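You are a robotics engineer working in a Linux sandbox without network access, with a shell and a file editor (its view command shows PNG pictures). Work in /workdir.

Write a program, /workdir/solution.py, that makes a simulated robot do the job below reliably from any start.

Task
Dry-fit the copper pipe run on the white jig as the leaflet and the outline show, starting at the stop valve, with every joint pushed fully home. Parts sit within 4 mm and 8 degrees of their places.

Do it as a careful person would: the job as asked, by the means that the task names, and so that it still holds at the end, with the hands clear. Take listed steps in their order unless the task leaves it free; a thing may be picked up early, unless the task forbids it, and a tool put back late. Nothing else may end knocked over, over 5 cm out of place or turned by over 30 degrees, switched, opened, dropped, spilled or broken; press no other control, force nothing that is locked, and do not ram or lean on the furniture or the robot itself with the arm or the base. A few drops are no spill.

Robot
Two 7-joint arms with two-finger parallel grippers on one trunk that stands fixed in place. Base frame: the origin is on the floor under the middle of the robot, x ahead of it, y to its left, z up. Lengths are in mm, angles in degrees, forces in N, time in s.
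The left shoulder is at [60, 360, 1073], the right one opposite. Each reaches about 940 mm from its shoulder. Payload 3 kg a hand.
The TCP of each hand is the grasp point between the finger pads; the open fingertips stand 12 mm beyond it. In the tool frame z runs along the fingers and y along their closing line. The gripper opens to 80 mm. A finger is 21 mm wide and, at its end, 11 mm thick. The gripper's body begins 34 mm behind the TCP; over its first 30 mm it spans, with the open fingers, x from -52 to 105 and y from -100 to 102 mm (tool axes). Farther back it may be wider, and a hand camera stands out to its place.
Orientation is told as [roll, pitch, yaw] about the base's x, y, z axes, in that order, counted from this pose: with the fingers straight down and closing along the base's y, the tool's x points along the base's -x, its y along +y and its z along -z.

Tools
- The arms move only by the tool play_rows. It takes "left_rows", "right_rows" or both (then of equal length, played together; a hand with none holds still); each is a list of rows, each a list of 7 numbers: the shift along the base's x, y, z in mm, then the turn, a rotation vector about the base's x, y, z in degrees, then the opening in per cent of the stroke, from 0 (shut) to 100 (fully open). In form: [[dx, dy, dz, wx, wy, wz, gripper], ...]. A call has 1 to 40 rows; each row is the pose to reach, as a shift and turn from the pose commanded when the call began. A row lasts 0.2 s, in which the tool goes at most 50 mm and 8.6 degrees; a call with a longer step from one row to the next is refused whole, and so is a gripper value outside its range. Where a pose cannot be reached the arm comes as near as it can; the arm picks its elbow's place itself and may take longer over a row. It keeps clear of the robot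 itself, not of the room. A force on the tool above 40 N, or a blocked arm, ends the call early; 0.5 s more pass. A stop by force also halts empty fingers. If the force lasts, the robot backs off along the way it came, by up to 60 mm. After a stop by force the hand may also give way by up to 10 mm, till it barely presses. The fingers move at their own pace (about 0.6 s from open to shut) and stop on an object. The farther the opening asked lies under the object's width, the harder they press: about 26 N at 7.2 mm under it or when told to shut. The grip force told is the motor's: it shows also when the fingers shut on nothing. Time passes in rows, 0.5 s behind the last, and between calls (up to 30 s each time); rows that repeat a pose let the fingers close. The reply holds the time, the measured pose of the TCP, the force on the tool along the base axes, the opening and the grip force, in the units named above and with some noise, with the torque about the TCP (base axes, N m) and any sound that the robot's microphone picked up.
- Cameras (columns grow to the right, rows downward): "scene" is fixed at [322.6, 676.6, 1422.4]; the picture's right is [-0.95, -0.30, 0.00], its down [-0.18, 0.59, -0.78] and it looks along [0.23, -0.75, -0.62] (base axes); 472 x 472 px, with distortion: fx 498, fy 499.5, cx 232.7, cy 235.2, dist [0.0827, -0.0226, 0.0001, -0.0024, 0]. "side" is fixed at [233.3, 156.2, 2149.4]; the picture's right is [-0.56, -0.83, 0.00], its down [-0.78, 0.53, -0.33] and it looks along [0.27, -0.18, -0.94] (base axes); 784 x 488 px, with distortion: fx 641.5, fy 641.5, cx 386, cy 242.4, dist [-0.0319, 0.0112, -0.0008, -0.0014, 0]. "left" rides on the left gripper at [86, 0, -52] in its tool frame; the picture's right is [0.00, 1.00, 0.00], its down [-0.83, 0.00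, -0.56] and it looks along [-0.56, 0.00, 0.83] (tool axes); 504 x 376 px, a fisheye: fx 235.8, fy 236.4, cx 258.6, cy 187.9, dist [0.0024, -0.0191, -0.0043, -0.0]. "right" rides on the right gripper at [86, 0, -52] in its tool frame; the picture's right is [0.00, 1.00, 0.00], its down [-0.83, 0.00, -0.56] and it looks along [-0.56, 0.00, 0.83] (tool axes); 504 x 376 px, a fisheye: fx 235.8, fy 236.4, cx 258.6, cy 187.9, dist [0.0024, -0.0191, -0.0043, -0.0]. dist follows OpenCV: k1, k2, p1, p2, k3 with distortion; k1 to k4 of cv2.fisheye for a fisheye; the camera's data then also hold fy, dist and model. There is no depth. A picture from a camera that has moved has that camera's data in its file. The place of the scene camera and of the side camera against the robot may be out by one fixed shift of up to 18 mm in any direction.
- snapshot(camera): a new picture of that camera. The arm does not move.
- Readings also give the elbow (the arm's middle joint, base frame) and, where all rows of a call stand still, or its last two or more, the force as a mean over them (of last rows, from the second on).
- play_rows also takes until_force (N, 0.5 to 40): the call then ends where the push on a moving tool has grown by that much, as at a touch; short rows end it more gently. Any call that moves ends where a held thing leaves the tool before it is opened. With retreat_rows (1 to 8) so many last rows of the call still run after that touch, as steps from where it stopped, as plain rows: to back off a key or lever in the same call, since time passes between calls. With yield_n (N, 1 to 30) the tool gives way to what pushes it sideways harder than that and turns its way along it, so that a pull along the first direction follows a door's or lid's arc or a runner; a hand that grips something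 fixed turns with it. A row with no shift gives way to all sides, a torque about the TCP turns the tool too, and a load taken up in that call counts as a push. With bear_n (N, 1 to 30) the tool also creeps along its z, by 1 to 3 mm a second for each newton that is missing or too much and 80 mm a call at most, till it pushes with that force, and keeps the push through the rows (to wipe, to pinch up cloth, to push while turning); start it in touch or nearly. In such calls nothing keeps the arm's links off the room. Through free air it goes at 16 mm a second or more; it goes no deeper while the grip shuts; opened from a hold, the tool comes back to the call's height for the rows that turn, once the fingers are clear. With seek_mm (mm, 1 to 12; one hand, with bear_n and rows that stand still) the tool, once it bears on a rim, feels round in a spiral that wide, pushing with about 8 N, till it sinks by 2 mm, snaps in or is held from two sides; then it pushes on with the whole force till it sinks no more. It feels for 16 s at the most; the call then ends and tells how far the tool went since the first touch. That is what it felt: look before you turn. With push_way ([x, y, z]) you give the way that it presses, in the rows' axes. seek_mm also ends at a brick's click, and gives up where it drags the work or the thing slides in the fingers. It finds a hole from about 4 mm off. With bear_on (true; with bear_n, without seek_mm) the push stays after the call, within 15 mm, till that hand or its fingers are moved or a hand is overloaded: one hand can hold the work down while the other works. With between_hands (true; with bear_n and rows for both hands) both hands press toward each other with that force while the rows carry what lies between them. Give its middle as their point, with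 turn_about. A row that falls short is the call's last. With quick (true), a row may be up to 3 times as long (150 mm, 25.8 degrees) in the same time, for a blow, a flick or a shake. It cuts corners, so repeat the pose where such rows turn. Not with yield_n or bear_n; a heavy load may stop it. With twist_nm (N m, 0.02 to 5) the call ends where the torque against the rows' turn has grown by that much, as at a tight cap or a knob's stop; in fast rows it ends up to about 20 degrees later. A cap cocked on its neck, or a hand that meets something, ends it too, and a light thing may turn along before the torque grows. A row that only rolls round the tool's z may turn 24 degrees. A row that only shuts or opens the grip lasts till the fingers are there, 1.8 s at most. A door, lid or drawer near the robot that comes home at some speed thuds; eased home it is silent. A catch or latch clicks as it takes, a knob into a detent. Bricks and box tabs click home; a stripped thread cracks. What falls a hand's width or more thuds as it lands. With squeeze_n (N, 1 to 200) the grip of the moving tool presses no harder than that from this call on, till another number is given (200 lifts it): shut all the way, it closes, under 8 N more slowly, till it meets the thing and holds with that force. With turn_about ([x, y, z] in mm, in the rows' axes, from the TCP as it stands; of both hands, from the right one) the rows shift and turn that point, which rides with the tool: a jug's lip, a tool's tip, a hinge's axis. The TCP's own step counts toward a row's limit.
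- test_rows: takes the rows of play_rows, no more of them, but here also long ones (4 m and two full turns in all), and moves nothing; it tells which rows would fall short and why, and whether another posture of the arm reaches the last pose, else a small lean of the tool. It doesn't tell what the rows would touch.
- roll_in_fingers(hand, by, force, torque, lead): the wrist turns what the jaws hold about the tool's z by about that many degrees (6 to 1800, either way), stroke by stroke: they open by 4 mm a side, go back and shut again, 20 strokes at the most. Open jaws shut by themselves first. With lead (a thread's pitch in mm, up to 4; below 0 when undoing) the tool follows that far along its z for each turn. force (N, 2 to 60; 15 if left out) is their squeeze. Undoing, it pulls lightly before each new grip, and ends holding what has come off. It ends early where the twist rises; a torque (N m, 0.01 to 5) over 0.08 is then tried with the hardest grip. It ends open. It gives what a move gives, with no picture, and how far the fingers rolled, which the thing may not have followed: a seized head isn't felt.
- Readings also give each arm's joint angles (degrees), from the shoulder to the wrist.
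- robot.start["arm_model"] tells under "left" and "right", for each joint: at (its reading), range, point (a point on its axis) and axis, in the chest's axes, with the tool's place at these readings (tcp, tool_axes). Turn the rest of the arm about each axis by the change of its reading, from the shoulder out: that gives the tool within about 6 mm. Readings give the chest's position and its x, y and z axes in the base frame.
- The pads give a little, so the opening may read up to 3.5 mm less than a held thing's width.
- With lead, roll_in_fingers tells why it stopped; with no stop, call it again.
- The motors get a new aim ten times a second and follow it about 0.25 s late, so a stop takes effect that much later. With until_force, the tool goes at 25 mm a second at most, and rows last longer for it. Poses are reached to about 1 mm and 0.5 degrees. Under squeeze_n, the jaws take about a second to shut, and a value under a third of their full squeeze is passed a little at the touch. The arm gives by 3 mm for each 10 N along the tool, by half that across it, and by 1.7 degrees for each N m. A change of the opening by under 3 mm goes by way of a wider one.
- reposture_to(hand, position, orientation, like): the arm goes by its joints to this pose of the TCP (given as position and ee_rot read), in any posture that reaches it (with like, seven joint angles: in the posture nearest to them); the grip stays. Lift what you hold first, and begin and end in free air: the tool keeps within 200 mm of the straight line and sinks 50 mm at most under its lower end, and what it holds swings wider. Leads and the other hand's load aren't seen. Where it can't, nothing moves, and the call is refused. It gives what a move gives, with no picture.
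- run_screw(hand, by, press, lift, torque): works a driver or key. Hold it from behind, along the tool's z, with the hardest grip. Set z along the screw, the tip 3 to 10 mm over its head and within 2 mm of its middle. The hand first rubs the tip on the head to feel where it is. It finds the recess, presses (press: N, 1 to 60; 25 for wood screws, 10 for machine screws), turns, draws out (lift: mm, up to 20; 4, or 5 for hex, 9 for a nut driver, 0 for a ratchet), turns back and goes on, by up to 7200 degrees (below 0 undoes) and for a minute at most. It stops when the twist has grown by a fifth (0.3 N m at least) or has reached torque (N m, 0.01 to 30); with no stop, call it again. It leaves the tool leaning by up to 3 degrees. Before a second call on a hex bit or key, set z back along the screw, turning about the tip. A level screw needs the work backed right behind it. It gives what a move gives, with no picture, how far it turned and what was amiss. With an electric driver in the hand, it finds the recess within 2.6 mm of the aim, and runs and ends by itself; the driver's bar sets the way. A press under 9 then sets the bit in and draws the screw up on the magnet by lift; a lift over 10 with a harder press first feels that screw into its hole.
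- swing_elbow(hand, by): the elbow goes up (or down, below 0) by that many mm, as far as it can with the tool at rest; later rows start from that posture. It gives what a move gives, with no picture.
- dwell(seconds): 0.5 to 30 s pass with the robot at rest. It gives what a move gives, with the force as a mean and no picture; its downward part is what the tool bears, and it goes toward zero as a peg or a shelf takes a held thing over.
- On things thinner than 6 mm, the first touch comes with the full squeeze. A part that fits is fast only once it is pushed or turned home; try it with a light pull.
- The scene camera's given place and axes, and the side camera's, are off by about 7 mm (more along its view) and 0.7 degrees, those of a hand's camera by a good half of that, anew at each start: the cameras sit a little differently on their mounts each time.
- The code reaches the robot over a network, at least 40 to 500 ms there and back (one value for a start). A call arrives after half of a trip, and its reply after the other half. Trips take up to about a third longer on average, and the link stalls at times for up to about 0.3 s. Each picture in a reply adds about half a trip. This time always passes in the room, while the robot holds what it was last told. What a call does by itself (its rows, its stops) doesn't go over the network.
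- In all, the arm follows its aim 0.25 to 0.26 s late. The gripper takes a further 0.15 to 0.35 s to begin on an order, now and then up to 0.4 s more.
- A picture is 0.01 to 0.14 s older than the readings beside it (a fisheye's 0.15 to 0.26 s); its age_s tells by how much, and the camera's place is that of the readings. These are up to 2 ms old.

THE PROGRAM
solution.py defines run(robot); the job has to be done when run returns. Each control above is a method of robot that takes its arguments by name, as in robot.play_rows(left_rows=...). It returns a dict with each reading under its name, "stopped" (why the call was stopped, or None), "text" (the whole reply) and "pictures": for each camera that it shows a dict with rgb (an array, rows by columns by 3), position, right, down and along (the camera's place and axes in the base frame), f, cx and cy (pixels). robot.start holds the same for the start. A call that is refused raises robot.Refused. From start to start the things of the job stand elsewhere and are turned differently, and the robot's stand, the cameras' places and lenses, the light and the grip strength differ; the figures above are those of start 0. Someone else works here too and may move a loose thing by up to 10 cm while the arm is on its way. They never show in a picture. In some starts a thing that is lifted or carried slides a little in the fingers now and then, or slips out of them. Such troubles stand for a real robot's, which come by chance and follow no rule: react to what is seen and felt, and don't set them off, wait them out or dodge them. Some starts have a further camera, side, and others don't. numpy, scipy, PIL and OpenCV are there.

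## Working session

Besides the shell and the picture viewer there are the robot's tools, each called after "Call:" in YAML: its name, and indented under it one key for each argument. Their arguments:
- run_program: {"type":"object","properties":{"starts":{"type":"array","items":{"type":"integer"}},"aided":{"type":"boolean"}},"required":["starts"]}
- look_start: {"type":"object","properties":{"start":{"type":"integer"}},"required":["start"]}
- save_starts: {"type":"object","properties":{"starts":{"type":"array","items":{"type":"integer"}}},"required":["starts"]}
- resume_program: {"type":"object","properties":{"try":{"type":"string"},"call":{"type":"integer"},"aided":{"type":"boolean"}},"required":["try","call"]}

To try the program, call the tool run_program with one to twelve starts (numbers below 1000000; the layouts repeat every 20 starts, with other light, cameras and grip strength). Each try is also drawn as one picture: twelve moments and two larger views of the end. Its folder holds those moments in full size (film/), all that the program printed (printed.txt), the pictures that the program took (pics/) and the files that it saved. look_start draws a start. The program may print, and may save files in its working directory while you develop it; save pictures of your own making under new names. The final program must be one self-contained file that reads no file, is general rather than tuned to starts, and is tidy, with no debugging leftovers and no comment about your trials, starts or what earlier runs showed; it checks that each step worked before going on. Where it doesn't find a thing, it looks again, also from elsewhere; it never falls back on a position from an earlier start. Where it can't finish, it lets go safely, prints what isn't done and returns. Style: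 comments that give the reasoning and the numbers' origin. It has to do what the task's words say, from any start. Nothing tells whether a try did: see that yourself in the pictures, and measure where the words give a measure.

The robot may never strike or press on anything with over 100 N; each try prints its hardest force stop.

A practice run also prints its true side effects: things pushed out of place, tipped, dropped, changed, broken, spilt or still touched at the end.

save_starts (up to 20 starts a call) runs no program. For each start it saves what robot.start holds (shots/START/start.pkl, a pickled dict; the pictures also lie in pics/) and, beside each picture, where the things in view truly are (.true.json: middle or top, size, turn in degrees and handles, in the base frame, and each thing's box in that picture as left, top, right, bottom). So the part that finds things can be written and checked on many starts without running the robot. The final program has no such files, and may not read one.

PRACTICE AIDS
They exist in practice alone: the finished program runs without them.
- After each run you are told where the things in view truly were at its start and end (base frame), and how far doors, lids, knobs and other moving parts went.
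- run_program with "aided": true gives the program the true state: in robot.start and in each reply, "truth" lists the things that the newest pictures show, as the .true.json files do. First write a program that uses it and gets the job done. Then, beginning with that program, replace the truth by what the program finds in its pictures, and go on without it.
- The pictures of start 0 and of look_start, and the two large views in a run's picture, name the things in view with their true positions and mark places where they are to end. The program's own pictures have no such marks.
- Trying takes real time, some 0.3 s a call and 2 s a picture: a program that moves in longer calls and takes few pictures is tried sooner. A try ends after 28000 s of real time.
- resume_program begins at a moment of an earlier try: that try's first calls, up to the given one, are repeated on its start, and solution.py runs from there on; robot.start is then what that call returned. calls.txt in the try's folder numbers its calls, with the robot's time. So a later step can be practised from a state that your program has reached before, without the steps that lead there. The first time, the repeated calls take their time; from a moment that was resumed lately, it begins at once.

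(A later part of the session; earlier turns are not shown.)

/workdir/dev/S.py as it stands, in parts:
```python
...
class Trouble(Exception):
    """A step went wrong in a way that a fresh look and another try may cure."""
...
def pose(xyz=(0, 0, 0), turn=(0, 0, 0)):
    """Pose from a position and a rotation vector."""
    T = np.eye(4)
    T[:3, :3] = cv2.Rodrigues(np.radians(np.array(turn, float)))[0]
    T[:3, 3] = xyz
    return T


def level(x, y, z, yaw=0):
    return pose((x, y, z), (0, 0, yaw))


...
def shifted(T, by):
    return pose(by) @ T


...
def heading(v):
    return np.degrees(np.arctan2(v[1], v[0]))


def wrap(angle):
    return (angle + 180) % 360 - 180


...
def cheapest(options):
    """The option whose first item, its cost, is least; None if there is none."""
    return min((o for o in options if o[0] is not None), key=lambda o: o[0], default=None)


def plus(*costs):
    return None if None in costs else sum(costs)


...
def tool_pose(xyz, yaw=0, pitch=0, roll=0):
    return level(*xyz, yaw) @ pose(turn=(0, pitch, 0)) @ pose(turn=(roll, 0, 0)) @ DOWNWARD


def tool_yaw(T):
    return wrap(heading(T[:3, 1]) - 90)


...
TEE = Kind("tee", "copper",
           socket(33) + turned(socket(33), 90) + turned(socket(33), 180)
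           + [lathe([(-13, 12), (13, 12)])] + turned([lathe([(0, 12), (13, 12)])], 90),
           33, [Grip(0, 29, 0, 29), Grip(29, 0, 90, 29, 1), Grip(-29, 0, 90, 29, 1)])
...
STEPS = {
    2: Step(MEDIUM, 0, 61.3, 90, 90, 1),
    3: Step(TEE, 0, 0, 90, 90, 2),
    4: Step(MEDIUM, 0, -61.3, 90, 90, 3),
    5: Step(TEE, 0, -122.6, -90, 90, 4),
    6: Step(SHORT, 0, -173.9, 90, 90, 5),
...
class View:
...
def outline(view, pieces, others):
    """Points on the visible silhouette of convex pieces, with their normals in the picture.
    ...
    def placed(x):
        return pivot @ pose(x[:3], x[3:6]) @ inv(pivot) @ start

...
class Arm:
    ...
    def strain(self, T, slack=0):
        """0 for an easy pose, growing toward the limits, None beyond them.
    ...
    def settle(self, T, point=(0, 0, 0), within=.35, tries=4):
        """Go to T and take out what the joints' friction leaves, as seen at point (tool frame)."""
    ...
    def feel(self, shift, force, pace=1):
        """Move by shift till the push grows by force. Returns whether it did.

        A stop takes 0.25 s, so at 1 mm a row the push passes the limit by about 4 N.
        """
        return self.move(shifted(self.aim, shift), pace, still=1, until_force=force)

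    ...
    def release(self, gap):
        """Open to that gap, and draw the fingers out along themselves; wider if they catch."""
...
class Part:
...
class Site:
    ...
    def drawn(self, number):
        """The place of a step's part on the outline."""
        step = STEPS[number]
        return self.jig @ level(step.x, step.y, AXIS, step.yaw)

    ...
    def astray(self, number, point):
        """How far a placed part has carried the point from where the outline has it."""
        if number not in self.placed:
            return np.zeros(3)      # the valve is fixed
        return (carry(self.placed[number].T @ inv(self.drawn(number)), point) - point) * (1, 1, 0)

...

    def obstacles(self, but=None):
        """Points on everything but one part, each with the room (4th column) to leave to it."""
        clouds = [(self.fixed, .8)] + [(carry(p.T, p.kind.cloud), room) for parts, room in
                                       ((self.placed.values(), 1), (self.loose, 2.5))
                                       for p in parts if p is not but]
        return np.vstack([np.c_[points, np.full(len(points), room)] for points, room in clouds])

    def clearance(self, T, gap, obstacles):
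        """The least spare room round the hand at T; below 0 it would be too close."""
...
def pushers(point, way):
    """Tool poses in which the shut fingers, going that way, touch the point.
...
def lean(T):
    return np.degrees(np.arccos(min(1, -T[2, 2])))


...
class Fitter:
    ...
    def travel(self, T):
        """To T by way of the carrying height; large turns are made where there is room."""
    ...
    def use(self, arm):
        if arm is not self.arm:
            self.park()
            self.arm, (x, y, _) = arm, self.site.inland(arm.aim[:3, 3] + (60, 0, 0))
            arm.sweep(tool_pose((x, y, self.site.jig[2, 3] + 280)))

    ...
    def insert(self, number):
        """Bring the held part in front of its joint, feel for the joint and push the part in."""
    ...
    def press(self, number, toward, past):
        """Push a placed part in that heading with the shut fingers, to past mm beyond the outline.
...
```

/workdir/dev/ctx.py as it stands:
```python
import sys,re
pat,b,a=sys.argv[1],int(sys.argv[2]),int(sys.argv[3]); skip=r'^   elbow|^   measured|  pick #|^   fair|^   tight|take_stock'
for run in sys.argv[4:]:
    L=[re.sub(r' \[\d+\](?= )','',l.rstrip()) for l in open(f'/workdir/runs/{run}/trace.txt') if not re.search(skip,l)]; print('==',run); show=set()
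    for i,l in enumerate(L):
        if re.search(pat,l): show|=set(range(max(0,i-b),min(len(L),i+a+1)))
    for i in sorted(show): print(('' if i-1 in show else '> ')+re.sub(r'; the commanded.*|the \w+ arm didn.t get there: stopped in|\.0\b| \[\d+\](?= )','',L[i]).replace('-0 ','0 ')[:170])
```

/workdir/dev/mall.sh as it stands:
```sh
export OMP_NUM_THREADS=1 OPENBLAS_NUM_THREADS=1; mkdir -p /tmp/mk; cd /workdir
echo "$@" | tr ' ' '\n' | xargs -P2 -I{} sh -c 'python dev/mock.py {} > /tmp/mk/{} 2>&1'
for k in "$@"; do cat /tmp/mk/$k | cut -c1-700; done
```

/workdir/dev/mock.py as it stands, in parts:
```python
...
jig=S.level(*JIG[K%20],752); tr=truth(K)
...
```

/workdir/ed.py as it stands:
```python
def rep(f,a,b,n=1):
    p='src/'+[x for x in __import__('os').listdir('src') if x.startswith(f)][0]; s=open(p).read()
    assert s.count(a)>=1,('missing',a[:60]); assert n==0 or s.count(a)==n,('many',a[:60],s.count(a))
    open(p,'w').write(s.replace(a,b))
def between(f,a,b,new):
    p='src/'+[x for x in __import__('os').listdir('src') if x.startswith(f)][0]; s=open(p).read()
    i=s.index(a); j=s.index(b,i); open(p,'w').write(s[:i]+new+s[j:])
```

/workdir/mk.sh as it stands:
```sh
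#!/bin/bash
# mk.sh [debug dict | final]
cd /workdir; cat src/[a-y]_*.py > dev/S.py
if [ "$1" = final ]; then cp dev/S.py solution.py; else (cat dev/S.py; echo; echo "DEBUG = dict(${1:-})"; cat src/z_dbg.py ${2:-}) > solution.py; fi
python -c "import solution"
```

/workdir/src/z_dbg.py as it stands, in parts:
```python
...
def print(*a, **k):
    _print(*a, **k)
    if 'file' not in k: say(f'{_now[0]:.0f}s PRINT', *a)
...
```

```bash
cd /workdir && cat > /tmp/e4.py <<'EOF'
import sys; sys.path.insert(0,'/workdir')
from ed import *
between('h_', "    def press(self, number, toward, past):", "        for _ in range(3):      # the joints' friction", '''    def press(self, number, toward, past):
        """Push a placed part in that heading with the shut fingers, to past mm beyond the outline.

        It stops earlier at 8 N, which is well over a joint's friction.
        """
        site, part = self.site, self.site.placed[number]
        way, origin = (site.jig @ level(0, 0, 0, toward))[:3, 0], site.drawn(number)[:3, 3]
        on_an_end = part.kind.is_round or part.kind is TEE and toward == STEPS[number].push
        back = origin - way * (part.kind.nose if on_an_end else 12)
        lag = max(0, -site.astray(number, origin) @ way) + 7    # it may have moved since it was seen
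        everything, others, options = site.obstacles() + (0, 0, 0, 1.5), site.obstacles(but=part), []
        for arm, (cost, touch) in itertools.product(self.arms, pushers(back, way)):
            cost += 3 * (arm is not self.arm) + abs(wrap(tool_yaw(touch) - tool_yaw(arm.aim))) / 180
            if not options or cost < cheapest(options)[0]:
                cost = plus(cost, site.cost(arm, shifted(touch, -way * lag), [0], everything),
                            site.cost(arm, shifted(touch, way * min(past, 2)), [0], others))
                options += [(cost, arm, touch)] * (cost is not None)
        if not options:
            raise Trouble(f"the fingers don't get behind the {part.kind.name}")
        _, arm, touch = cheapest(options)
        self.use(arm)
        start = shifted(touch, -way * lag)
        arm.opening = 0
        self.travel(start @ pose((0, 0, -45)))
        arm.settle(start @ pose((0, 0, -30)), within=.6, tries=2)
        if arm.feel(start[:3, 2] * 30, 7, pace=3):
            site.misses.append((start, 2))
            arm.release(0)
            raise Trouble(f"the fingers met something behind the {part.kind.name}")
''')
between('g_', "def pushers(point, way):", "def likenesses", '''def pushers(point, way):
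    """Costs and tool poses in which the shut fingers, going that way, touch the point.

    Their tips are 21 mm square and best reach 7 mm below it. They never lead, as they would
    lift the part, and the fingers' sloping backs never overhang it.
    """
    for yaw, pitch, roll, depth in itertools.product((0, 90, 180, 270), (0, 10, -10, 20, -20, 28, -28),
                                                     (0, 8, -8), (7, 3, -2.5)):
        tool = tool_pose(point, heading(way) + yaw, pitch, roll) @ pose((0, 0, depth - 12))
        side, back, lead = way @ tool[:3, :3]
        if lead < .02 and (abs(back) < .5 or lead > -.02):
            # leaning over a round back of 12 mm radius, they touch it a little sooner
            sooner = (10.5 + 12) / np.hypot(side, back) - 12
            yield lean(tool) / 15 + (7 - depth) / 10, shifted(tool, -way * sooner)


''')
EOF
python /tmp/e4.py; ./mk.sh; timeout 570 bash dev/mall.sh 16 18 0 13
```

```text
== 16 (712, 111)
  press (11, 90, 0) the fingers don't get behind the elbow
  press (11, 90, 0) the fingers don't get behind the elbow
  press (11, 90, 0) the fingers don't get behind the elbow
The run is fitted and checked.
2r 3r 4r 5r 6r 7r 8r 9r 10r 11r! 11r 12r> 12l 13r> 13l 14r> 14r 15r 16r> 16r | sim 2235s cpu 91 {'repost': 173, 'look': 119} {'viewpoint': 9, 'plan': 39, 'press': 10}
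2:90r(180,20,0;11) 3:90r(90,0,-8;7) 4:90r(90,0,0;8) 5:90r(180,0,0;17) 6:90r(90,0,0;8) 7:90r(90,0,0;8) 8:0r(180,0,0;8) 9:0r(180,0,0;8) 10:180r(180,20,-8;7) 11:180r(180,28,-8;10) 5:0r(180,0,0;8) 12:-90l(-90,0,8;7) 13:-90l(-90,0,8;7) 7:90r(0,0,0;8) 7:180r(0,0,0;8) 14:0r(180,0,0;8) 15:0r(180,0,0;8) 16:0r(180,0,0;8) 7:90r(90,0,0;8) 13:-90l(0,-10,0;11) 9:0l(0,0,0;8) 16:0l(0,0,0;8) 7:180r(0,0,0;8) 11:180r(180,28,-8;10)
{'elbow-wall': 87, 'wrist-wall': 15, 'limit': 13, 'hand-wall': 7, 'hands': 388, 'hand-leaflet': 9, 'room': 6, 'load': 16}
== 18 (512, 161)
The run is fitted and checked.
2r 3r 4r 5l 6l 7r 8r 9r 10r 11l 12r 13r> 13r 14r> 14r 15r 16r> 16r | sim 2168s cpu 93 {'repost': 175, 'look': 116} {'viewpoint': 12, 'plan': 39, 'press': 8}
2:90r(90,0,0;8) 3:90r(90,0,0;8) 4:90r(90,0,0;8) 5:90l(0,0,0;17) 6:90l(-90,0,0;8) 7:90r(180,0,0;8) 8:0r(180,0,0;8) 9:0r(180,0,0;8) 10:180r(0,0,0;8) 11:180l(0,0,0;8) 5:0l(0,0,0;8) 11:90l(0,0,0;8) 12:-90r(90,0,-8;7) 13:-90r(90,-10,-8;7) 11:90r(90,0,0;8) 7:90r(90,0,0;8) 7:180r(90,0,0;8) 14:0r(180,0,8;7) 15:0r(180,0,8;7) 16:0r(180,0,8;7) 7:90r(180,0,0;8) 13:-90r(90,-10,-8;7) 11:90r(90,0,0;8) 9:0r(180,0,0;8) 16:0r(180,0,8;7) 7:180r(180,0,0;8) 11:180r(0,0,0;8)
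{'elbow-wall': 24, 'wrist-wall': 15, 'limit': 0, 'hand-wall': 6, 'hands': 258, 'hand-leaflet': 8, 'room': 8, 'load': 16}
  !! elbow-wall (24, '', ['persist', 'survey_jig', 'use', 'sweep'])
  !! limit (0, 16, ['fit_part', 'pick', 'travel', 'sweep'])
== 0 (662, 161)
The run is fitted and checked.
2r 3l 4r 5r 6r 7r 8r 9r 10r 11r> 11l 12r> 12l 13r> 13l 14r> 14r 15r 16r> 16r | sim 2406s cpu 110 {'repost': 196, 'look': 122} {'viewpoint': 11, 'plan': 48, 'press': 10}
2:90r(180,20,0;11) 3:90l(-90,0,0;8) 4:90r(90,0,0;8) 5:90r(0,0,0;17) 6:90r(90,0,0;8) 7:90r(90,0,0;8) 8:0r(180,0,0;8) 9:0r(180,0,0;8) 10:180r(180,20,-8;7) 11:180l(0,-10,-8;7) 5:0l(0,0,0;8) 11:90l(-90,-10,8;7) 12:-90l(-90,0,8;7) 13:-90l(-90,0,8;7) 11:90l(-90,-10,8;7) 7:90l(-90,0,0;8) 7:180l(-90,0,0;8) 14:0r(180,0,0;8) 15:0r(180,0,0;8) 16:0r(0,0,0;8) 7:90r(0,0,0;8) 13:-90l(0,0,0;12) 11:90l(-90,-10,8;7) 9:0l(0,0,0;8) 16:0l(0,0,0;8) 7:180l(0,0,-8;7) 11:180l(0,-20,0;11)
{'elbow-wall': 41, 'wrist-wall': 16, 'limit': 11, 'hand-wall': 10, 'hands': 367, 'hand-leaflet': 8, 'room': 6, 'load': 12}
== 13 (562, 11)
The run is fitted and checked.
2r 3r 4r 5r 6r 7r 8r 9r 10r 11r> 11r 12r 13r> 13r 14r> 14l 15r 16r> 16l | sim 2185s cpu 98 {'repost': 175, 'look': 119} {'viewpoint': 12, 'plan': 42, 'press': 9}
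2:90r(90,0,0;8) 3:90r(90,0,0;8) 4:90r(90,0,0;8) 5:90r(0,0,0;17) 6:90r(0,0,0;12) 7:90r(90,0,0;8) 8:0r(180,0,0;8) 9:0r(180,0,0;8) 10:180r(0,0,0;8) 11:180r(0,0,0;8) 5:0r(0,0,0;8) 11:90r(0,0,0;8) 12:-90r(90,0,-8;7) 13:-90r(90,0,-8;7) 11:90r(0,0,0;8) 7:90r(0,0,0;8) 7:180r(0,0,0;8) 14:0l(180,0,0;8) 15:0r(180,-10,0;7) 16:0l(180,0,0;8) 7:90l(-90,-10,0;7) 13:-90l(-90,0,8;7) 11:90l(-90,-10,8;7) 9:0l(0,0,0;8) 16:0l(0,0,0;8) 7:180l(0,-10,-8;7) 11:180l(0,-10,0;7)
{'elbow-wall': 159, 'wrist-wall': 17, 'limit': 1, 'hand-wall': 20, 'hands': 287, 'hand-leaflet': 7, 'room': 8, 'load': 16}
  !! limit (1, 5, ['measure', 'look_at', 'travel', 'sweep'])
```

```bash
cd /workdir && cat > dev/p1.py <<'EOF'
import sys; sys.argv=['x',sys.argv[1]]; sys.path.insert(0,'dev')
from mock import *
site=world; site.loose=[]; site.walls=[wall,leaflet]
for n,st in S.STEPS.items(): site.placed[n]=S.Part(st.kind,site.drawn(n))
way=np.array([0,1.,0]); back=site.drawn(11)[:3,3]-12*way; ob=site.obstacles()
for arm in f.arms:
    for c,T in S.pushers(back,way):
        s=S.shifted(T,-7*way); st=arm.strain(s,2)
        if st is None: continue
        e=S.Rotation.from_matrix((T@S.DOWNWARD)[:3,:3]).as_euler('xyz',degrees=True).round()
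        r=site.clearance(s,0,ob)
        if r>-2: print(arm.side,e,round(T[2,3]-764),round(c,1),arm.strain(s) and round(arm.strain(s),1),round(st,1),round(r,1))
EOF
python dev/p1.py 16
```

```text
right [-8.  0. 90.] 7 0.5 None 2.2 2.7
right [-8.  0. 90.] 11 0.9 None 2.1 4.5
right [-8.  0. 90.] 17 1.5 None 2.0 5.6
right [  0.  10. 180.] 7 0.7 None 2.0 0.2
right [  0.  10. 180.] 11 1.1 None 2.0 2.7
right [  0.  10. 180.] 17 1.6 1.9 1.9 4.5
right [  0.  20. 180.] 7 1.3 0.7 0.7 -1.1
right [  0.  20. 180.] 11 1.7 0.6 0.6 1.1
right [  0.  20. 180.] 16 2.3 0.5 0.5 4.3
right [  0.  28. 180.] 7 1.9 0.0 0.0 -1.6
right [  0.  28. 180.] 10 2.3 0.0 0.0 0.5
right [  0.  28. 180.] 15 2.8 0.0 0.0 4.1
right [  0. -10.  -0.] 7 0.7 None 1.9 0.2
right [  0. -10.  -0.] 11 1.1 None 1.8 2.7
right [  0. -10.  -0.] 17 1.6 1.7 1.7 4.5
right [  0. -20.  -0.] 7 1.3 0.6 0.6 -1.1
right [  0. -20.  -0.] 11 1.7 0.5 0.5 1.1
right [  0. -20.  -0.] 16 2.3 0.4 0.4 4.3
left [  0.  28. 180.] 7 1.9 1.8 1.8 -1.6
left [  0.  28. 180.] 10 2.3 1.6 1.6 0.5
left [  0.  28. 180.] 15 2.8 1.5 1.5 4.1
```

```bash
cd /workdir && sed -i 's/round(r,1))/round(r,1),site.cost(arm,s,[0],ob),site.cost(arm,T,[0],site.obstacles(site.placed[11])),[round((arm.wrist(s)[0]-w.point)@w.normal) for w in site.walls])/' dev/p1.py && python dev/p1.py 16 | cut -c1-150; python - <<'EOF'
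import sys; sys.argv=['x','16']; sys.path.insert(0,'/workdir/dev')
import os; os.chdir('/workdir')
from mock import *
print(leaflet, jig[:3,3])
EOF
```

```text
right [-8.  0. 90.] 7 0.5 None 2.2 2.7 None None [506, 245]
right [-8.  0. 90.] 11 0.9 None 2.1 4.5 None None [506, 247]
right [-8.  0. 90.] 17 1.5 None 2.0 5.6 None None [506, 250]
right [  0.  10. 180.] 7 0.7 None 2.0 0.2 None None [505, 250]
right [  0.  10. 180.] 11 1.1 None 2.0 2.7 None None [505, 252]
right [  0.  10. 180.] 17 1.6 1.9 1.9 4.5 1.970021814780658 None [505, 255]
right [  0.  20. 180.] 7 1.3 0.7 0.7 -1.1 None None [499, 270]
right [  0.  20. 180.] 11 1.7 0.6 0.6 1.1 0.8453138028102085 None [499, 272]
right [  0.  20. 180.] 16 2.3 0.5 0.5 4.3 0.5735359805247596 None [499, 276]
right [  0.  28. 180.] 7 1.9 0.0 0.0 -1.6 None None [491, 280]
right [  0.  28. 180.] 10 2.3 0.0 0.0 0.5 0.3267080258184103 None [491, 283]
right [  0.  28. 180.] 15 2.8 0.0 0.0 4.1 0.09813905155941044 None [491, 287]
right [  0. -10.  -0.] 7 0.7 None 1.9 0.2 None None [505, 250]
right [  0. -10.  -0.] 11 1.1 None 1.8 2.7 None None [505, 252]
right [  0. -10.  -0.] 17 1.6 1.7 1.7 4.5 1.8191913840250507 None [505, 255]
right [  0. -20.  -0.] 7 1.3 0.6 0.6 -1.1 None None [499, 270]
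right [  0. -20.  -0.] 11 1.7 0.5 0.5 1.1 0.774535977124897 None [499, 272]
right [  0. -20.  -0.] 16 2.3 0.4 0.4 4.3 0.5027581548394533 None [499, 276]
left [  0.  28. 180.] 7 1.9 1.8 1.8 -1.6 None None [604, 279]
left [  0.  28. 180.] 10 2.3 1.6 1.6 0.5 1.9605112497481991 None [604, 282]
left [  0.  28. 180.] 15 2.8 1.5 1.5 4.1 1.5725715575826362 None [604, 286]
Wall(point=array([886.55442531, -59.        , 740.        ]), normal=array([-0.94040138,  0.03023853,  0.33871947]), end=np.float64(-359.0)) [712. 111. 752.]
```

```bash
cd /workdir && cat > /tmp/e5.py <<'EOF'
import sys; sys.path.insert(0,'/workdir')
from ed import *
rep('f_','''    def obstacles(self, but=None):
        """Points on everything but one part,''','''    def obstacles(self, but=()):
        """Points on everything but those parts,''')
rep('f_',"if p is not but]","if p not in but]")
rep('h_',"        everything, others, options = site.obstacles() + (0, 0, 0, 1.5), site.obstacles(but=part), []\n",
"        everything, others = site.obstacles() + (0, 0, 0, 1.5), site.obstacles(but=site.placed.values())\n        options = []\n")
rep('h_',"but=part)","but=[part])",0)
EOF
python /tmp/e5.py; ./mk.sh; grep -n "but=" src/*.py dev/*.py | grep -v "dev/S.py"; timeout 570 bash dev/mall.sh 16 8
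```

```text
src/f_site.py:115:    def obstacles(self, but=()):
src/h_job.py:318:        obstacles = site.obstacles(but=[part])
src/h_job.py:486:        obstacles, width = site.obstacles(but=[part]), min(2 * kind.cloud[:, 1].max(), 29)
src/h_job.py:657:        everything, others = site.obstacles() + (0, 0, 0, 1.5), site.obstacles(but=site.placed.values())
== 16 (712, 111)
The run is fitted and checked.
2r 3r 4r 5r 6r 7r 8r 9r 10r 11r! 11r 12r> 12l 13r> 13l 14r> 14r 15r 16r> 16r | sim 2300s cpu 113 {'repost': 180, 'look': 119} {'viewpoint': 10, 'plan': 47, 'press': 12}
2:90r(180,20,0;11) 3:90r(90,0,-8;7) 4:90r(90,0,0;8) 5:90r(180,0,0;17) 6:90r(90,0,0;8) 7:90r(90,0,0;8) 8:0r(180,0,0;8) 9:0r(180,0,0;8) 10:180r(180,20,-8;7) 11:180r(180,28,-8;10) 5:0r(180,0,0;8) 11:90r(180,28,0;15) 12:-90l(-90,0,8;7) 13:-90l(-90,0,8;7) 11:90l(180,28,0;15) 7:90r(0,0,0;8) 7:180r(0,0,0;8) 14:0r(180,0,0;8) 15:0r(180,0,0;8) 16:0r(180,0,0;8) 7:90r(90,0,0;8) 13:-90l(0,-10,0;11) 11:90r(0,-20,0;16) 9:0r(0,0,0;8) 16:0r(0,0,0;8) 7:180r(0,0,0;8) 11:180r(180,28,-8;10)
{'elbow-wall': 86, 'wrist-wall': 15, 'limit': 13, 'hand-wall': 7, 'hands': 409, 'hand-leaflet': 9, 'room': 6, 'load': 16}
== 8 (712, 61)
The run is fitted and checked.
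2r 3r 4r 5r 6r 7r 8r 9r 10r 11r! 11r 12r> 12l 13r> 13l 14r 15r 16r> 16r | sim 2313s cpu 116 {'repost': 193, 'look': 116} {'viewpoint': 10, 'plan': 48, 'press': 13}
2:90r(180,10,0;11) 3:90r(90,0,0;8) 4:90r(90,0,0;8) 5:90r(0,0,0;17) 6:90r(90,0,0;8) 7:90r(90,0,0;8) 8:0r(180,0,0;8) 9:0r(180,0,0;8) 10:180r(180,20,0;7) 11:180r(180,28,0;7) 5:0r(180,0,0;8) 11:90r(180,20,0;16) 12:-90l(180,20,0;11) 13:-90l(180,20,0;11) 11:90r(0,-20,0;16) 7:90r(0,0,0;8) 7:180r(0,0,0;8) 14:0r(180,0,0;8) 15:0r(180,0,0;8) 16:0r(180,0,0;8) 7:90r(90,0,0;8) 13:-90l(0,-20,0;11) 11:90r(0,-20,0;16) 9:0r(0,0,0;8) 16:0r(0,0,0;8) 7:180r(0,0,0;8) 11:180r(0,-20,8;11)
{'elbow-wall': 140, 'wrist-wall': 29, 'limit': 14, 'hand-wall': 6, 'hand-leaflet': 6, 'hands': 417, 'room': 6, 'load': 16}
```

Call:
run_program:
  starts: [9,16,11,13]
  aided: true

```text
start 9: the program ran to its end; ended at 3049 s after 1577 calls; force stops 0; side effects: none; picture: runs/031_start9/film.png
truly, at the start (base frame, mm): medium copper pipe middle [696.0, -338.0, 765.0], turned -92.0 degrees; beaded copper tee middle [589.0, -217.0, 769.0], turned -92.0 degrees; medium copper pipe middle [700.0, -188.0, 765.0], turned -92.0 degrees; beaded copper tee middle [506.0, -214.0, 769.0], turned -92.0 degrees; short copper pipe middle [691.0, -488.0, 765.0], turned -92.0 degrees; beaded copper elbow middle [585.0, -316.0, 769.0], turned -92.0 degrees; long copper pipe middle [692.0, -438.0, 765.0], turned -92.0 degrees; copper stop end middle [581.0, -401.0, 769.0], turned -92.0 degrees; short copper pipe middle [699.0, -238.0, 765.0], turned -92.0 degrees; beaded copper elbow middle [502.0, -313.0, 769.0], turned -92.0 degrees; long copper pipe middle [697.0, -288.0, 765.0], turned -92.0 degrees; copper stop end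 middle [579.0, -467.0, 769.0], turned -92.0 degrees; short copper pipe middle [694.0, -388.0, 765.0], turned -92.0 degrees; brass tap adaptor middle [507.0, -398.0, 768.0], turned -92.0 degrees; thread cap middle [498.0, -464.0, 767.0], turned -92.0 degrees; copper kit board middle [608.0, -336.0, 750.0], turned -92.0 degrees
truly, at the end (base frame, mm): medium copper pipe middle [613.0, 100.0, 766.0], turned -1.0 degrees; beaded copper tee middle [621.0, 38.0, 767.0], turned -91.0 degrees; medium copper pipe middle [612.0, 222.0, 766.0], turned 1.0 degrees; beaded copper tee middle [604.0, 161.0, 767.0], turned 91.0 degrees; short copper pipe middle [561.0, -65.0, 767.0], turned -90.0 degrees; beaded copper elbow middle [705.0, 48.0, 767.0], turned 90.0 degrees; long copper pipe middle [714.0, 110.0, 766.0], turned 179.0 degrees; copper stop end middle [490.0, 161.0, 766.0], turned 90.0 degrees; short copper pipe middle [612.0, -13.0, 766.0], turned -179.0 degrees; beaded copper elbow middle [603.0, -55.0, 767.0], turned 92.0 degrees; long copper pipe middle [541.0, 161.0, 766.0], turned 90.0 degrees; copper stop end middle [715.0, 161.0, 766.0], turned -2.0 degrees; short copper pipe middle [663.0, 38.0, 766.0], turned -90.0 degrees; brass tap adaptor middle [521.0, -65.0, 766.0], turned 90.0 degrees; thread cap middle [506.0, -65.0, 765.0], turned -89.0 degrees
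The run is fitted and checked.

start 16: the program ran to its end; ended at 2872 s after 1675 calls; force stops 0; side effects: none; picture: runs/031_start16/film.png
truly, at the start (base frame, mm): medium copper pipe middle [763.0, -373.0, 765.0], turned -88.0 degrees; beaded copper tee middle [649.0, -258.0, 769.0], turned -88.0 degrees; medium copper pipe middle [759.0, -223.0, 765.0], turned -88.0 degrees; beaded copper tee middle [563.0, -291.0, 769.0], turned 145.0 degrees; short copper pipe middle [767.0, -523.0, 765.0], turned -88.0 degrees; beaded copper elbow middle [652.0, -357.0, 769.0], turned -88.0 degrees; long copper pipe middle [766.0, -473.0, 765.0], turned -88.0 degrees; copper stop end middle [653.0, -442.0, 769.0], turned -88.0 degrees; short copper pipe middle [760.0, -273.0, 765.0], turned -88.0 degrees; beaded copper elbow middle [538.0, -379.0, 768.0], turned 3.0 degrees; long copper pipe middle [762.0, -323.0, 765.0], turned -88.0 degrees; copper stop end middle [654.0, -508.0, 769.0], turned -88.0 degrees; short copper pipe middle [765.0, -423.0, 765.0], turned -88.0 degrees; brass tap adaptor middle [579.0, -444.0, 768.0], turned -88.0 degrees; thread cap middle [574.0, -510.0, 767.0], turned -88.0 degrees; copper kit board middle [675.0, -375.0, 750.0], turned -88.0 degrees
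truly, at the end (base frame, mm): medium copper pipe middle [712.0, 50.0, 767.0], turned -2.0 degrees; beaded copper tee middle [704.0, 111.0, 767.0], turned 90.0 degrees; medium copper pipe middle [712.0, 172.0, 766.0], turned 1.0 degrees; beaded copper tee middle [719.0, -12.0, 767.0], turned -91.0 degrees; short copper pipe middle [661.0, -115.0, 767.0], turned 89.0 degrees; beaded copper elbow middle [703.0, -106.0, 767.0], turned 91.0 degrees; long copper pipe middle [813.0, 60.0, 766.0], turned 179.0 degrees; copper stop end middle [592.0, 112.0, 766.0], turned 89.0 degrees; short copper pipe middle [711.0, -63.0, 766.0], turned -178.0 degrees; beaded copper elbow middle [803.0, -2.0, 767.0], turned 91.0 degrees; long copper pipe middle [642.0, 111.0, 766.0], turned 90.0 degrees; copper stop end middle [814.0, 112.0, 766.0], turned -1.0 degrees; short copper pipe middle [761.0, -12.0, 766.0], turned -90.0 degrees; brass tap adaptor middle [621.0, -115.0, 766.0], turned 90.0 degrees; thread cap middle [605.0, -114.0, 765.0], turned -90.0 degrees
The tee has slid by 4 mm in the fingers.
The tee has slid by 4 mm in the fingers.
Step 11: as it sits in the fingers, the elbow can't be brought home.
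The run is fitted and checked.

start 11: the program ran to its end; ended at 2833 s after 1591 calls; force stops 0; side effects: none; picture: runs/031_start11/film.png
truly, at the start (base frame, mm): medium copper pipe middle [578.0, -379.0, 765.0], turned -86.0 degrees; beaded copper tee middle [469.0, -289.0, 769.0], turned 4.0 degrees; medium copper pipe middle [569.0, -230.0, 765.0], turned -86.0 degrees; beaded copper tee middle [377.0, -273.0, 769.0], turned -86.0 degrees; short copper pipe middle [587.0, -529.0, 765.0], turned -86.0 degrees; beaded copper elbow middle [466.0, -367.0, 769.0], turned -86.0 degrees; long copper pipe middle [584.0, -479.0, 765.0], turned -86.0 degrees; copper stop end middle [470.0, -452.0, 769.0], turned -86.0 degrees; short copper pipe middle [572.0, -279.0, 765.0], turned -86.0 degrees; beaded copper elbow middle [405.0, -384.0, 768.0], turned 112.0 degrees; long copper pipe middle [575.0, -329.0, 765.0], turned -86.0 degrees; copper stop end middle [474.0, -518.0, 769.0], turned -86.0 degrees; short copper pipe middle [581.0, -429.0, 765.0], turned -86.0 degrees; brass tap adaptor middle [396.0, -457.0, 768.0], turned -86.0 degrees; thread cap middle [394.0, -523.0, 767.0], turned -86.0 degrees; copper kit board middle [490.0, -385.0, 750.0], turned -86.0 degrees
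truly, at the end (base frame, mm): medium copper pipe middle [513.0, 50.0, 766.0], turned -2.0 degrees; beaded copper tee middle [521.0, -12.0, 767.0], turned -90.0 degrees; medium copper pipe middle [512.0, 172.0, 766.0], turned 1.0 degrees; beaded copper tee middle [504.0, 111.0, 767.0], turned 91.0 degrees; short copper pipe middle [462.0, -115.0, 767.0], turned 90.0 degrees; beaded copper elbow middle [504.0, -105.0, 767.0], turned 92.0 degrees; long copper pipe middle [614.0, 58.0, 766.0], turned -1.0 degrees; copper stop end middle [391.0, 112.0, 766.0], turned 90.0 degrees; short copper pipe middle [512.0, -63.0, 766.0], turned -178.0 degrees; beaded copper elbow middle [605.0, -4.0, 767.0], turned 90.0 degrees; long copper pipe middle [442.0, 111.0, 766.0], turned 89.0 degrees; copper stop end middle [615.0, 111.0, 766.0], turned 1.0 degrees; short copper pipe middle [563.0, -12.0, 766.0], turned -91.0 degrees; brass tap adaptor middle [422.0, -115.0, 766.0], turned 90.0 degrees; thread cap middle [406.0, -115.0, 765.0], turned -91.0 degrees
Step 9: the right arm didn't get there: stopped in row 3 (right hand): the arm was blocked (forearm on something outside); the commanded pose is now the measured one.
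Step 13: the stop end isn't where it was.
The run is fitted and checked.

start 13: the program ran to its end; ended at 4483 s after 2744 calls; force stops 0; side effects: none; picture: runs/031_start13/film.png
truly, at the start (base frame, mm): medium copper pipe middle [628.0, -456.0, 765.0], turned -92.0 degrees; beaded copper tee middle [520.0, -335.0, 769.0], turned -92.0 degrees; medium copper pipe middle [632.0, -306.0, 765.0], turned -92.0 degrees; beaded copper tee middle [428.0, -351.0, 769.0], turned 24.0 degrees; short copper pipe middle [623.0, -606.0, 765.0], turned -92.0 degrees; beaded copper elbow middle [517.0, -434.0, 769.0], turned -92.0 degrees; long copper pipe middle [625.0, -556.0, 765.0], turned -92.0 degrees; copper stop end middle [513.0, -518.0, 769.0], turned -92.0 degrees; short copper pipe middle [631.0, -356.0, 765.0], turned -92.0 degrees; beaded copper elbow middle [429.0, -434.0, 770.0], turned 91.0 degrees; long copper pipe middle [629.0, -406.0, 765.0], turned -92.0 degrees; copper stop end middle [512.0, -584.0, 769.0], turned -92.0 degrees; short copper pipe middle [626.0, -506.0, 765.0], turned -92.0 degrees; brass tap adaptor middle [439.0, -516.0, 768.0], turned -92.0 degrees; thread cap middle [431.0, -582.0, 767.0], turned -92.0 degrees; copper kit board middle [540.0, -453.0, 750.0], turned -92.0 degrees
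truly, at the end (base frame, mm): medium copper pipe middle [562.0, 72.0, 766.0], turned 1.0 degrees; beaded copper tee middle [554.0, 11.0, 767.0], turned 90.0 degrees; medium copper pipe middle [562.0, -50.0, 767.0], turned -2.0 degrees; beaded copper tee middle [569.0, -112.0, 767.0], turned -91.0 degrees; short copper pipe middle [509.0, -215.0, 767.0], turned -90.0 degrees; beaded copper elbow middle [553.0, -205.0, 766.0], turned 91.0 degrees; long copper pipe middle [663.0, -38.0, 767.0], turned -1.0 degrees; copper stop end middle [441.0, 10.0, 766.0], turned 90.0 degrees; short copper pipe middle [561.0, -163.0, 767.0], turned -178.0 degrees; beaded copper elbow middle [653.0, -101.0, 767.0], turned 91.0 degrees; long copper pipe middle [492.0, 10.0, 766.0], turned 91.0 degrees; copper stop end middle [664.0, 13.0, 766.0], turned -1.0 degrees; short copper pipe middle [612.0, -111.0, 767.0], turned -89.0 degrees; brass tap adaptor middle [469.0, -215.0, 766.0], turned 91.0 degrees; thread cap middle [453.0, -215.0, 765.0], turned -89.0 degrees
The stop end has slid by 3 mm in the fingers.
Step 11: the right arm didn't get there: stopped in row 3 (right hand): the held thing left the tool; the commanded pose is now the measured one.
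Step 12: the right arm didn't get there: stopped in row 5 (right hand): the held thing left the tool; the commanded pose is now the measured one.
Not done: step 15 (adaptor)
```

```bash
cd /workdir && for r in 031_start13; do echo == $r; grep -E "pressed|PRESS|seen|PRINT|insert" runs/$r/trace.txt | cut -c1-130 | sed -n '20,110p'; done
```

```text
== 031_start13
1210s insert [1] 9
   seen 9 0.83 gap 0.42 [0.9 -1.0 -0.0 -0.0 -0.1 -3.2] # 198 true [1.8 -0.8 0.2] 0.00
   seen 5 0.80 gap 0.19 [0.5 -0.7 -0.1 0.1 0.0 0.1] # 202 true [0.2 -0.4 1.2] 0.00
1333s insert [1] 10
   seen 10 0.86 gap -0.92 [-2.1 -0.8 -0.0 0.0 0.0 -0.3] # 224 true [-1.9 -0.5 0.2] 0.00
1390s PRINT Step 11: the right arm didn't get there: stopped in row 3 (right hand): the held thing left the tool; the commanded po
   seen 10 0.85 gap -0.94 [-2.5 -0.6 0.0 -0.0 0.0 -0.6] # 236 true [-1.9 -0.5 0.2] 0.00
1508s insert [1] 11
   seen 11 0.79 gap -0.76 [-2.2 -1.1 -0.0 -0.0 0.0 -0.5] # 253 true [-0.9 -0.8 0.2] 1.00
   pressed 5 0 -1.55 -1.00 right [539.1 -111.7 770.8 0.0 -0.0 90.1]
   pressed 11 90 0.55 -0.10 right [664.2 -134.0 770.8 0.0 -0.0 90.1]
   seen 11 0.79 gap -0.13 [1.5 -0.1 -0.0 -0.1 0.0 -1.0] # 257 true [2.1 0.2 0.2] 0.00
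1617s PRINT Step 12: the right arm didn't get there: stopped in row 5 (right hand): the held thing left the tool; the commanded po
   pressed 5 0 -0.25 -0.50 right [539.1 -111.7 770.8 0.0 0.0 0.1]
   pressed 11 90 -0.15 -0.50 right [664.2 -134.0 774.8 0.0 0.0 0.1]
   seen 11 0.76 gap -0.42 [1.5 -0.6 -0.0 -0.0 0.0 -0.4] # 274 true [2.1 0.2 0.2] 0.00
1772s insert [1] 12
   seen 12 0.94 gap -0.20 [0.3 -0.3 0.0 -0.0 0.0 0.1] # 301 true [1.0 0.2 0.2] 1.00
1864s insert [1] 13
   seen 13 0.82 gap -0.90 [-0.4 -1.9 -0.0 -0.0 -0.0 0.7] # 325 true [0.1 -1.6 0.2] 0.00
   pressed 11 90 0.16 -0.60 right [664.2 -134.0 770.8 0.0 -0.0 90.1]
   pressed 7 90 4.53 -8.50 right [561.8 -236.7 770.8 0.0 -0.0 90.1]
   pressed 7 180 0.03 0.00 right [584.2 -214.2 770.8 0.0 -0.0 90.1]
   seen 7 0.78 gap -0.31 [-1.8 1.0 -0.1 0.0 -0.0 -0.0] # 329 true [-1.5 -0.0 0.2] 88.00
2126s insert [1] 14
   seen 14 0.94 gap -1.85 [2.9 -0.1 0.0 0.0 0.0 2.0] # 364 true [1.6 0.3 1.2] 1.00
2255s insert [1] 15
   seen 15 0.79 gap -1.14 [2.3 -1.0 -0.0 -0.0 0.0 0.0] # 387 true [2.4 -0.6 0.2] 0.00
2443s insert [1] 16
   seen 16 1.00 gap -0.45 [3.8 -1.4 0.0 0.0 0.0 -0.1] # 424 true [2.9 -0.6 -0.8] 1.00
   pressed 7 90 -0.39 -2.30 left [561.1 -236.2 770.7 8.0 -10.0 -89.9]
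   pressed 13 -90 2.65 -14.90 left [663.9 33.6 770.8 0.0 -0.0 -89.9]
   pressed 11 90 -0.56 -6.90 left [663.5 -133.4 770.7 8.0 -10.0 -89.9]
   pressed 9 0 3.26 -1.10 left [416.2 10.7 770.8 0.0 0.0 0.1]
   pressed 16 0 3.17 -10.90 left [434.6 -214.4 770.8 0.0 0.0 0.1]
   pressed 7 180 -0.40 -7.40 left [583.7 -213.5 770.7 -8.0 -10.0 0.1]
   pressed 11 180 0.33 -11.80 left [686.1 -110.7 770.7 -8.0 -10.0 0.1]
   seen 3 0.74 gap 0.12 [1.7 -0.1 -0.0 -0.0 0.0 0.2] # 427 true [1.9 0.0 1.2] 0.00
   seen 5 0.76 gap -0.45 [2.0 -0.0 -0.1 0.0 0.0 -0.3] # 431 true [1.2 -0.4 1.2] 0.00
   seen 7 0.76 gap -0.13 [0.3 -0.8 -0.0 0.0 -0.0 0.2] # 435 true [0.5 -0.0 0.2] 1.00
   seen 9 0.81 gap -0.46 [2.3 -1.0 -0.0 -0.0 -0.1 -2.8] # 439 true [1.8 -0.8 0.2] 0.00
   seen 11 0.72 gap 0.40 [1.7 -1.3 -0.0 -0.0 0.0 -1.3] # 443 true [2.1 -0.8 1.2] 0.00
   seen 13 0.86 gap 4.34 [0.1 3.4 -0.0 -0.0 -0.0 0.3] # 447 true [0.1 4.4 1.2] 0.00
   seen 13 0.81 gap 4.13 [0.0 3.8 -0.0 -0.0 -0.0 -1.6] # 451 true [0.1 4.4 1.2] 0.00
   seen 15 0.56 gap 3.47 [-2.9 -0.3 -0.0 -0.0 -0.0 -1.3] # 455 true [-1.6 0.4 0.2] 0.00
   seen 15 0.60 gap 2.92 [-2.4 -0.6 -0.0 0.0 -0.0 -0.1] # 459 true [-1.6 0.4 0.2] 0.00
   seen 16 0.82 gap -0.63 [-1.6 -0.7 0.0 -0.0 -0.0 0.6] # 463 true [-2.1 0.4 -0.8] 1.00
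   pressed 7 90 -0.49 -2.70 left [561.1 -236.2 770.7 8.0 -10.0 -89.9]
   pressed 13 -90 1.94 -2.30 left [663.9 33.6 770.8 0.0 -0.0 -89.9]
   pressed 11 90 -0.66 -9.40 left [663.5 -133.4 770.7 8.0 -10.0 -89.9]
   pressed 9 0 -2.14 -3.00 left [416.2 10.7 774.8 0.0 -0.0 -89.9]
   pressed 16 0 3.27 -13.40 left [434.6 -214.4 770.8 0.0 0.0 -179.9]
   pressed 7 180 0.00 -5.60 left [583.7 -213.5 770.7 8.0 10.0 -179.9]
   pressed 11 180 0.69 -9.60 left [686.4 -111.4 770.5 0.0 20.0 -179.9]
   seen 3 0.67 gap 0.31 [2.2 -0.3 -0.0 0.0 0.0 -0.6] # 466 true [1.9 0.0 1.2] 0.00
   seen 5 0.86 gap -0.59 [-0.7 0.0 -0.1 0.1 0.1 -0.3] # 470 true [-0.8 -0.4 1.2] 89.00
   seen 7 0.76 gap 1.91 [-1.2 -2.3 -0.0 0.0 0.0 -3.6] # 474 true [0.5 -0.0 0.2] 0.00
   seen 7 0.84 gap 1.79 [-1.2 -2.2 -0.0 0.0 0.0 -3.7] # 478 true [0.5 -0.0 0.2] 0.00
   seen 9 0.91 gap -1.19 [3.4 -0.9 -0.0 -0.0 -0.1 -2.6] # 482 true [2.8 -0.8 0.2] 0.00
   seen 9 0.93 gap -1.06 [3.3 -0.8 -0.0 -0.0 -0.0 -2.2] # 486 true [2.8 -0.8 0.2] 0.00
   seen 11 0.73 gap -0.29 [-0.6 -0.3 -0.0 -0.0 -0.0 1.3] # 490 true [-1.9 -0.8 1.2] 1.00
   seen 13 0.90 gap 3.06 [0.1 3.4 -0.0 -0.1 -0.0 0.8] # 494 true [0.1 3.4 0.2] 89.00
   seen 13 0.90 gap 3.25 [0.1 3.5 -0.0 -0.1 -0.0 0.7] # 498 true [0.1 3.4 0.2] 89.00
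   seen 15 0.84 gap 2.64 [-3.1 0.5 -0.0 0.0 -0.0 -0.6] # 502 true [-2.6 1.4 0.2] 0.00
   seen 15 0.77 gap 3.16 [-3.3 0.4 -0.0 0.0 -0.0 -0.7] # 506 true [-2.6 1.4 0.2] 0.00
   seen 16 0.98 gap -0.25 [-1.6 1.5 0.0 -0.0 -0.1 0.2] # 510 true [-2.1 1.4 -0.8] 0.00
   pressed 7 90 0.71 -3.80 left [561.1 -236.2 770.7 8.0 -10.0 -89.9]
   pressed 13 -90 2.75 -0.80 left [663.9 33.6 770.8 0.0 -0.0 -89.9]
   pressed 11 90 -0.86 -9.50 left [663.5 -133.4 770.7 8.0 -10.0 -89.9]
   pressed 9 0 -2.34 -2.20 left [416.2 10.7 774.8 0.0 -0.0 -89.9]
   pressed 16 0 2.97 -13.80 left [434.6 -214.4 770.8 0.0 0.0 -179.9]
   pressed 7 180 -2.60 -3.20 left [583.7 -213.5 770.7 8.0 10.0 -179.9]
   pressed 11 180 0.58 -3.50 left [686.4 -111.4 770.5 0.0 20.0 -179.9]
   seen 3 0.62 gap 0.01 [2.4 -0.0 -0.0 0.0 0.0 0.1] # 513 true [1.9 0.0 1.2] 0.00
   seen 5 0.82 gap -0.52 [-0.9 0.3 -0.1 0.1 0.0 -0.6] # 517 true [-0.8 -0.4 1.2] 89.00
   seen 7 0.72 gap -0.31 [1.4 0.0 -0.0 0.0 0.0 2.0] # 521 true [0.5 -0.0 0.2] 0.00
   seen 9 0.82 gap -0.96 [3.1 -0.9 -0.0 -0.0 -0.0 -1.6] # 525 true [1.8 -0.8 0.2] 0.00
   seen 11 0.82 gap 0.35 [-0.4 0.1 -0.0 -0.0 -0.0 3.2] # 529 true [-1.9 -0.8 1.2] 2.00
   seen 13 0.90 gap 3.02 [0.2 3.2 -0.0 -0.0 -0.0 1.3] # 533 true [0.1 3.4 0.2] 0.00
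   seen 13 0.90 gap 3.02 [0.2 3.1 -0.0 -0.1 -0.0 0.9] # 537 true [0.1 3.4 0.2] 0.00
   seen 15 0.80 gap 2.68 [-1.7 -0.2 -0.0 0.0 -0.0 -0.7] # 541 true [-1.6 -0.6 0.2] 1.00
   seen 15 0.79 gap 2.23 [-1.9 -0.1 -0.0 0.0 -0.0 -1.0] # 545 true [-1.6 -0.6 0.2] 1.00
   seen 16 0.98 gap -0.30 [-0.3 -1.0 0.0 0.0 -0.1 0.4] # 549 true [-1.1 -0.6 -0.8] 1.00
   seen 13 0.91 gap 3.16 [0.2 3.2 -0.0 -0.1 -0.0 1.3] # 553 true [0.1 3.4 0.2] 0.00
   pressed 13 -90 1.94 -1.00 left [663.9 33.6 770.8 0.0 -0.0 -89.9]
   seen 13 0.90 gap -1.12 [0.1 -2.4 -0.0 -0.0 0.0 0.7] # 557 true [0.1 -2.6 0.2] 89.00
   seen 15 0.74 gap 2.82 [-1.8 -0.2 -0.0 -0.0 -0.0 -0.6] # 561 true [-1.6 -0.6 0.2] 1.00
   pressed 15 0 -1.13 -0.50 left [438.6 -214.4 770.8 0.0 0.0 -179.9]
   seen 15 0.83 gap 0.65 [2.7 -0.6 -0.0 0.0 -0.0 -0.6] # 565 true [2.4 -0.6 0.2] 0.00
   pressed 7 90 -2.19 -2.80 left [561.1 -236.2 770.7 8.0 -10.0 -89.9]
   pressed 13 -90 3.15 -12.80 left [663.9 33.6 770.8 0.0 -0.0 -89.9]
```

```bash
cd /workdir && python dev/ctx.py "forearm" 8 6 031_start11 | cut -c1-200; grep -n "forearm" runs/031_start11/calls.txt | cut -c1-600; head -3 runs/031_start11/trace.txt | cut -c1-300; head -c 600 runs/031_start11/calls.txt
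```

```text
== 031_start11
> 968s measure long pipe [574.9 -329.7 764.6 0 0 3.5] 0.81 # 143 true [0.1 0.7 0.4] -86.00 90
968s plan 8 0 right [49 0 3.4 0 0 0] at [623.8 -326.8 768 0 0 3.5]
998s grip 20.40
   hold 0.96 3.26 [2.8 1 -1.7 0 -1.4 0.2] # 145 true [0.3 0.1 -0.8] 90
   in [21.3 -0.5 -0.9]
1044s insert 8
   seen 8 0.86 gap -0.86 [1.7 0.4 0 0 0 0.1] # 151 true [1.2 0.2 -0.5] 0.00
1071s measure stop end [468.4 -452.2 769.6 55.1 90 69.3] 0.75 # 167 true [1.6 0.2 -0.6] -86.00 93
   !! 1110.50 {'the right forearm leant on something, up to 41 N': ''}
1110s PRINT Step 9:  row 3 (right hand): the arm was blocked (forearm on something outside)
   seen 8 0.96 gap -1.22 [1.8 0.3 0 0 0 -0.1] # 169 true [1.2 0.2 -0.5] 0.00
1182s measure stop end [469.9 -452.5 768.9 0 3 -175.8] 0.74 # 185 true [0.1 0.5 0.1] -86.00 93
1182s plan 9 0 right [-3.1 0 6.4 0 10 180] at [472.6 -452.3 775.4 0 7 4.2]
1220s grip 28.10
   hold 0.77 1.75 [-0.9 0.6 -0.2 0 3.9 -1.3] # 187 true [-0.2 0.3 -0.2] 90
     stop [20 0.4 -0.1] [-1 -0.4 0.8]
cal [512.0 112.0 752.0 0.0 0.0 0.0] [0, 0, 0, 0, 0, 0, 0, 0, 0, 1, 1, 1, 1, 1, 1, 1, 1, 1]
198s survey_jig [9] [512.1 110.8 752.0 0.0 0.0 -0.0] [-1.4 -2.3 -2.6 -0.2 0.0 -0.1] [1.01, 1.0, 0.94] [-0.3 0.2 -4.1 0.1 0.3 0.4] [1.03, 1.0, 0.93]
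241s take_stock [4] 15 v 23 long(584,-480,3) medi(579,-380,3) shor(588,-530,3) shor(581,-430,3) shor(573,-281,4) elbo(457,-359,-86) long(576,-330,4) tee(470,-299,4) medi(570,-230,4) elbo(418,-389,116) stop(471,-452,8) stop(475,-517,-173) tee(369,-274,-86) thre(394,-522,1) adap(397,-456,-177)
1 2.7 s play_rows
2 4.0 s reposture_to
3 5.5 s reposture_to
4 7.0 s reposture_to
5 9.1 s play_rows
6 10.4 s reposture_to
7 11.9 s reposture_to
8 13.8 s play_rows
9 15.1 s reposture_to
10 18.0 s play_rows
11 19.4 s reposture_to
12 20.7 s play_rows
13 21.9 s reposture_to
14 23.2 s reposture_to
15 24.7 s reposture_to
16 26.0 s play_rows
17 30.3 s play_rows
18 31.8 s reposture_to
19 33.3 s reposture_to
20 35.0 s play_rows
21 36.3 s dwell
22 36.6 s snapshot
23 38.9 s play_rows
24 40.2 s dwell
25 40.5 s snapshot
26 43.2 s play_rows
27 45.2 s play_rows
28 46.5 s dwell
29 46.7 s snapshot
30 48.9 s pla
```

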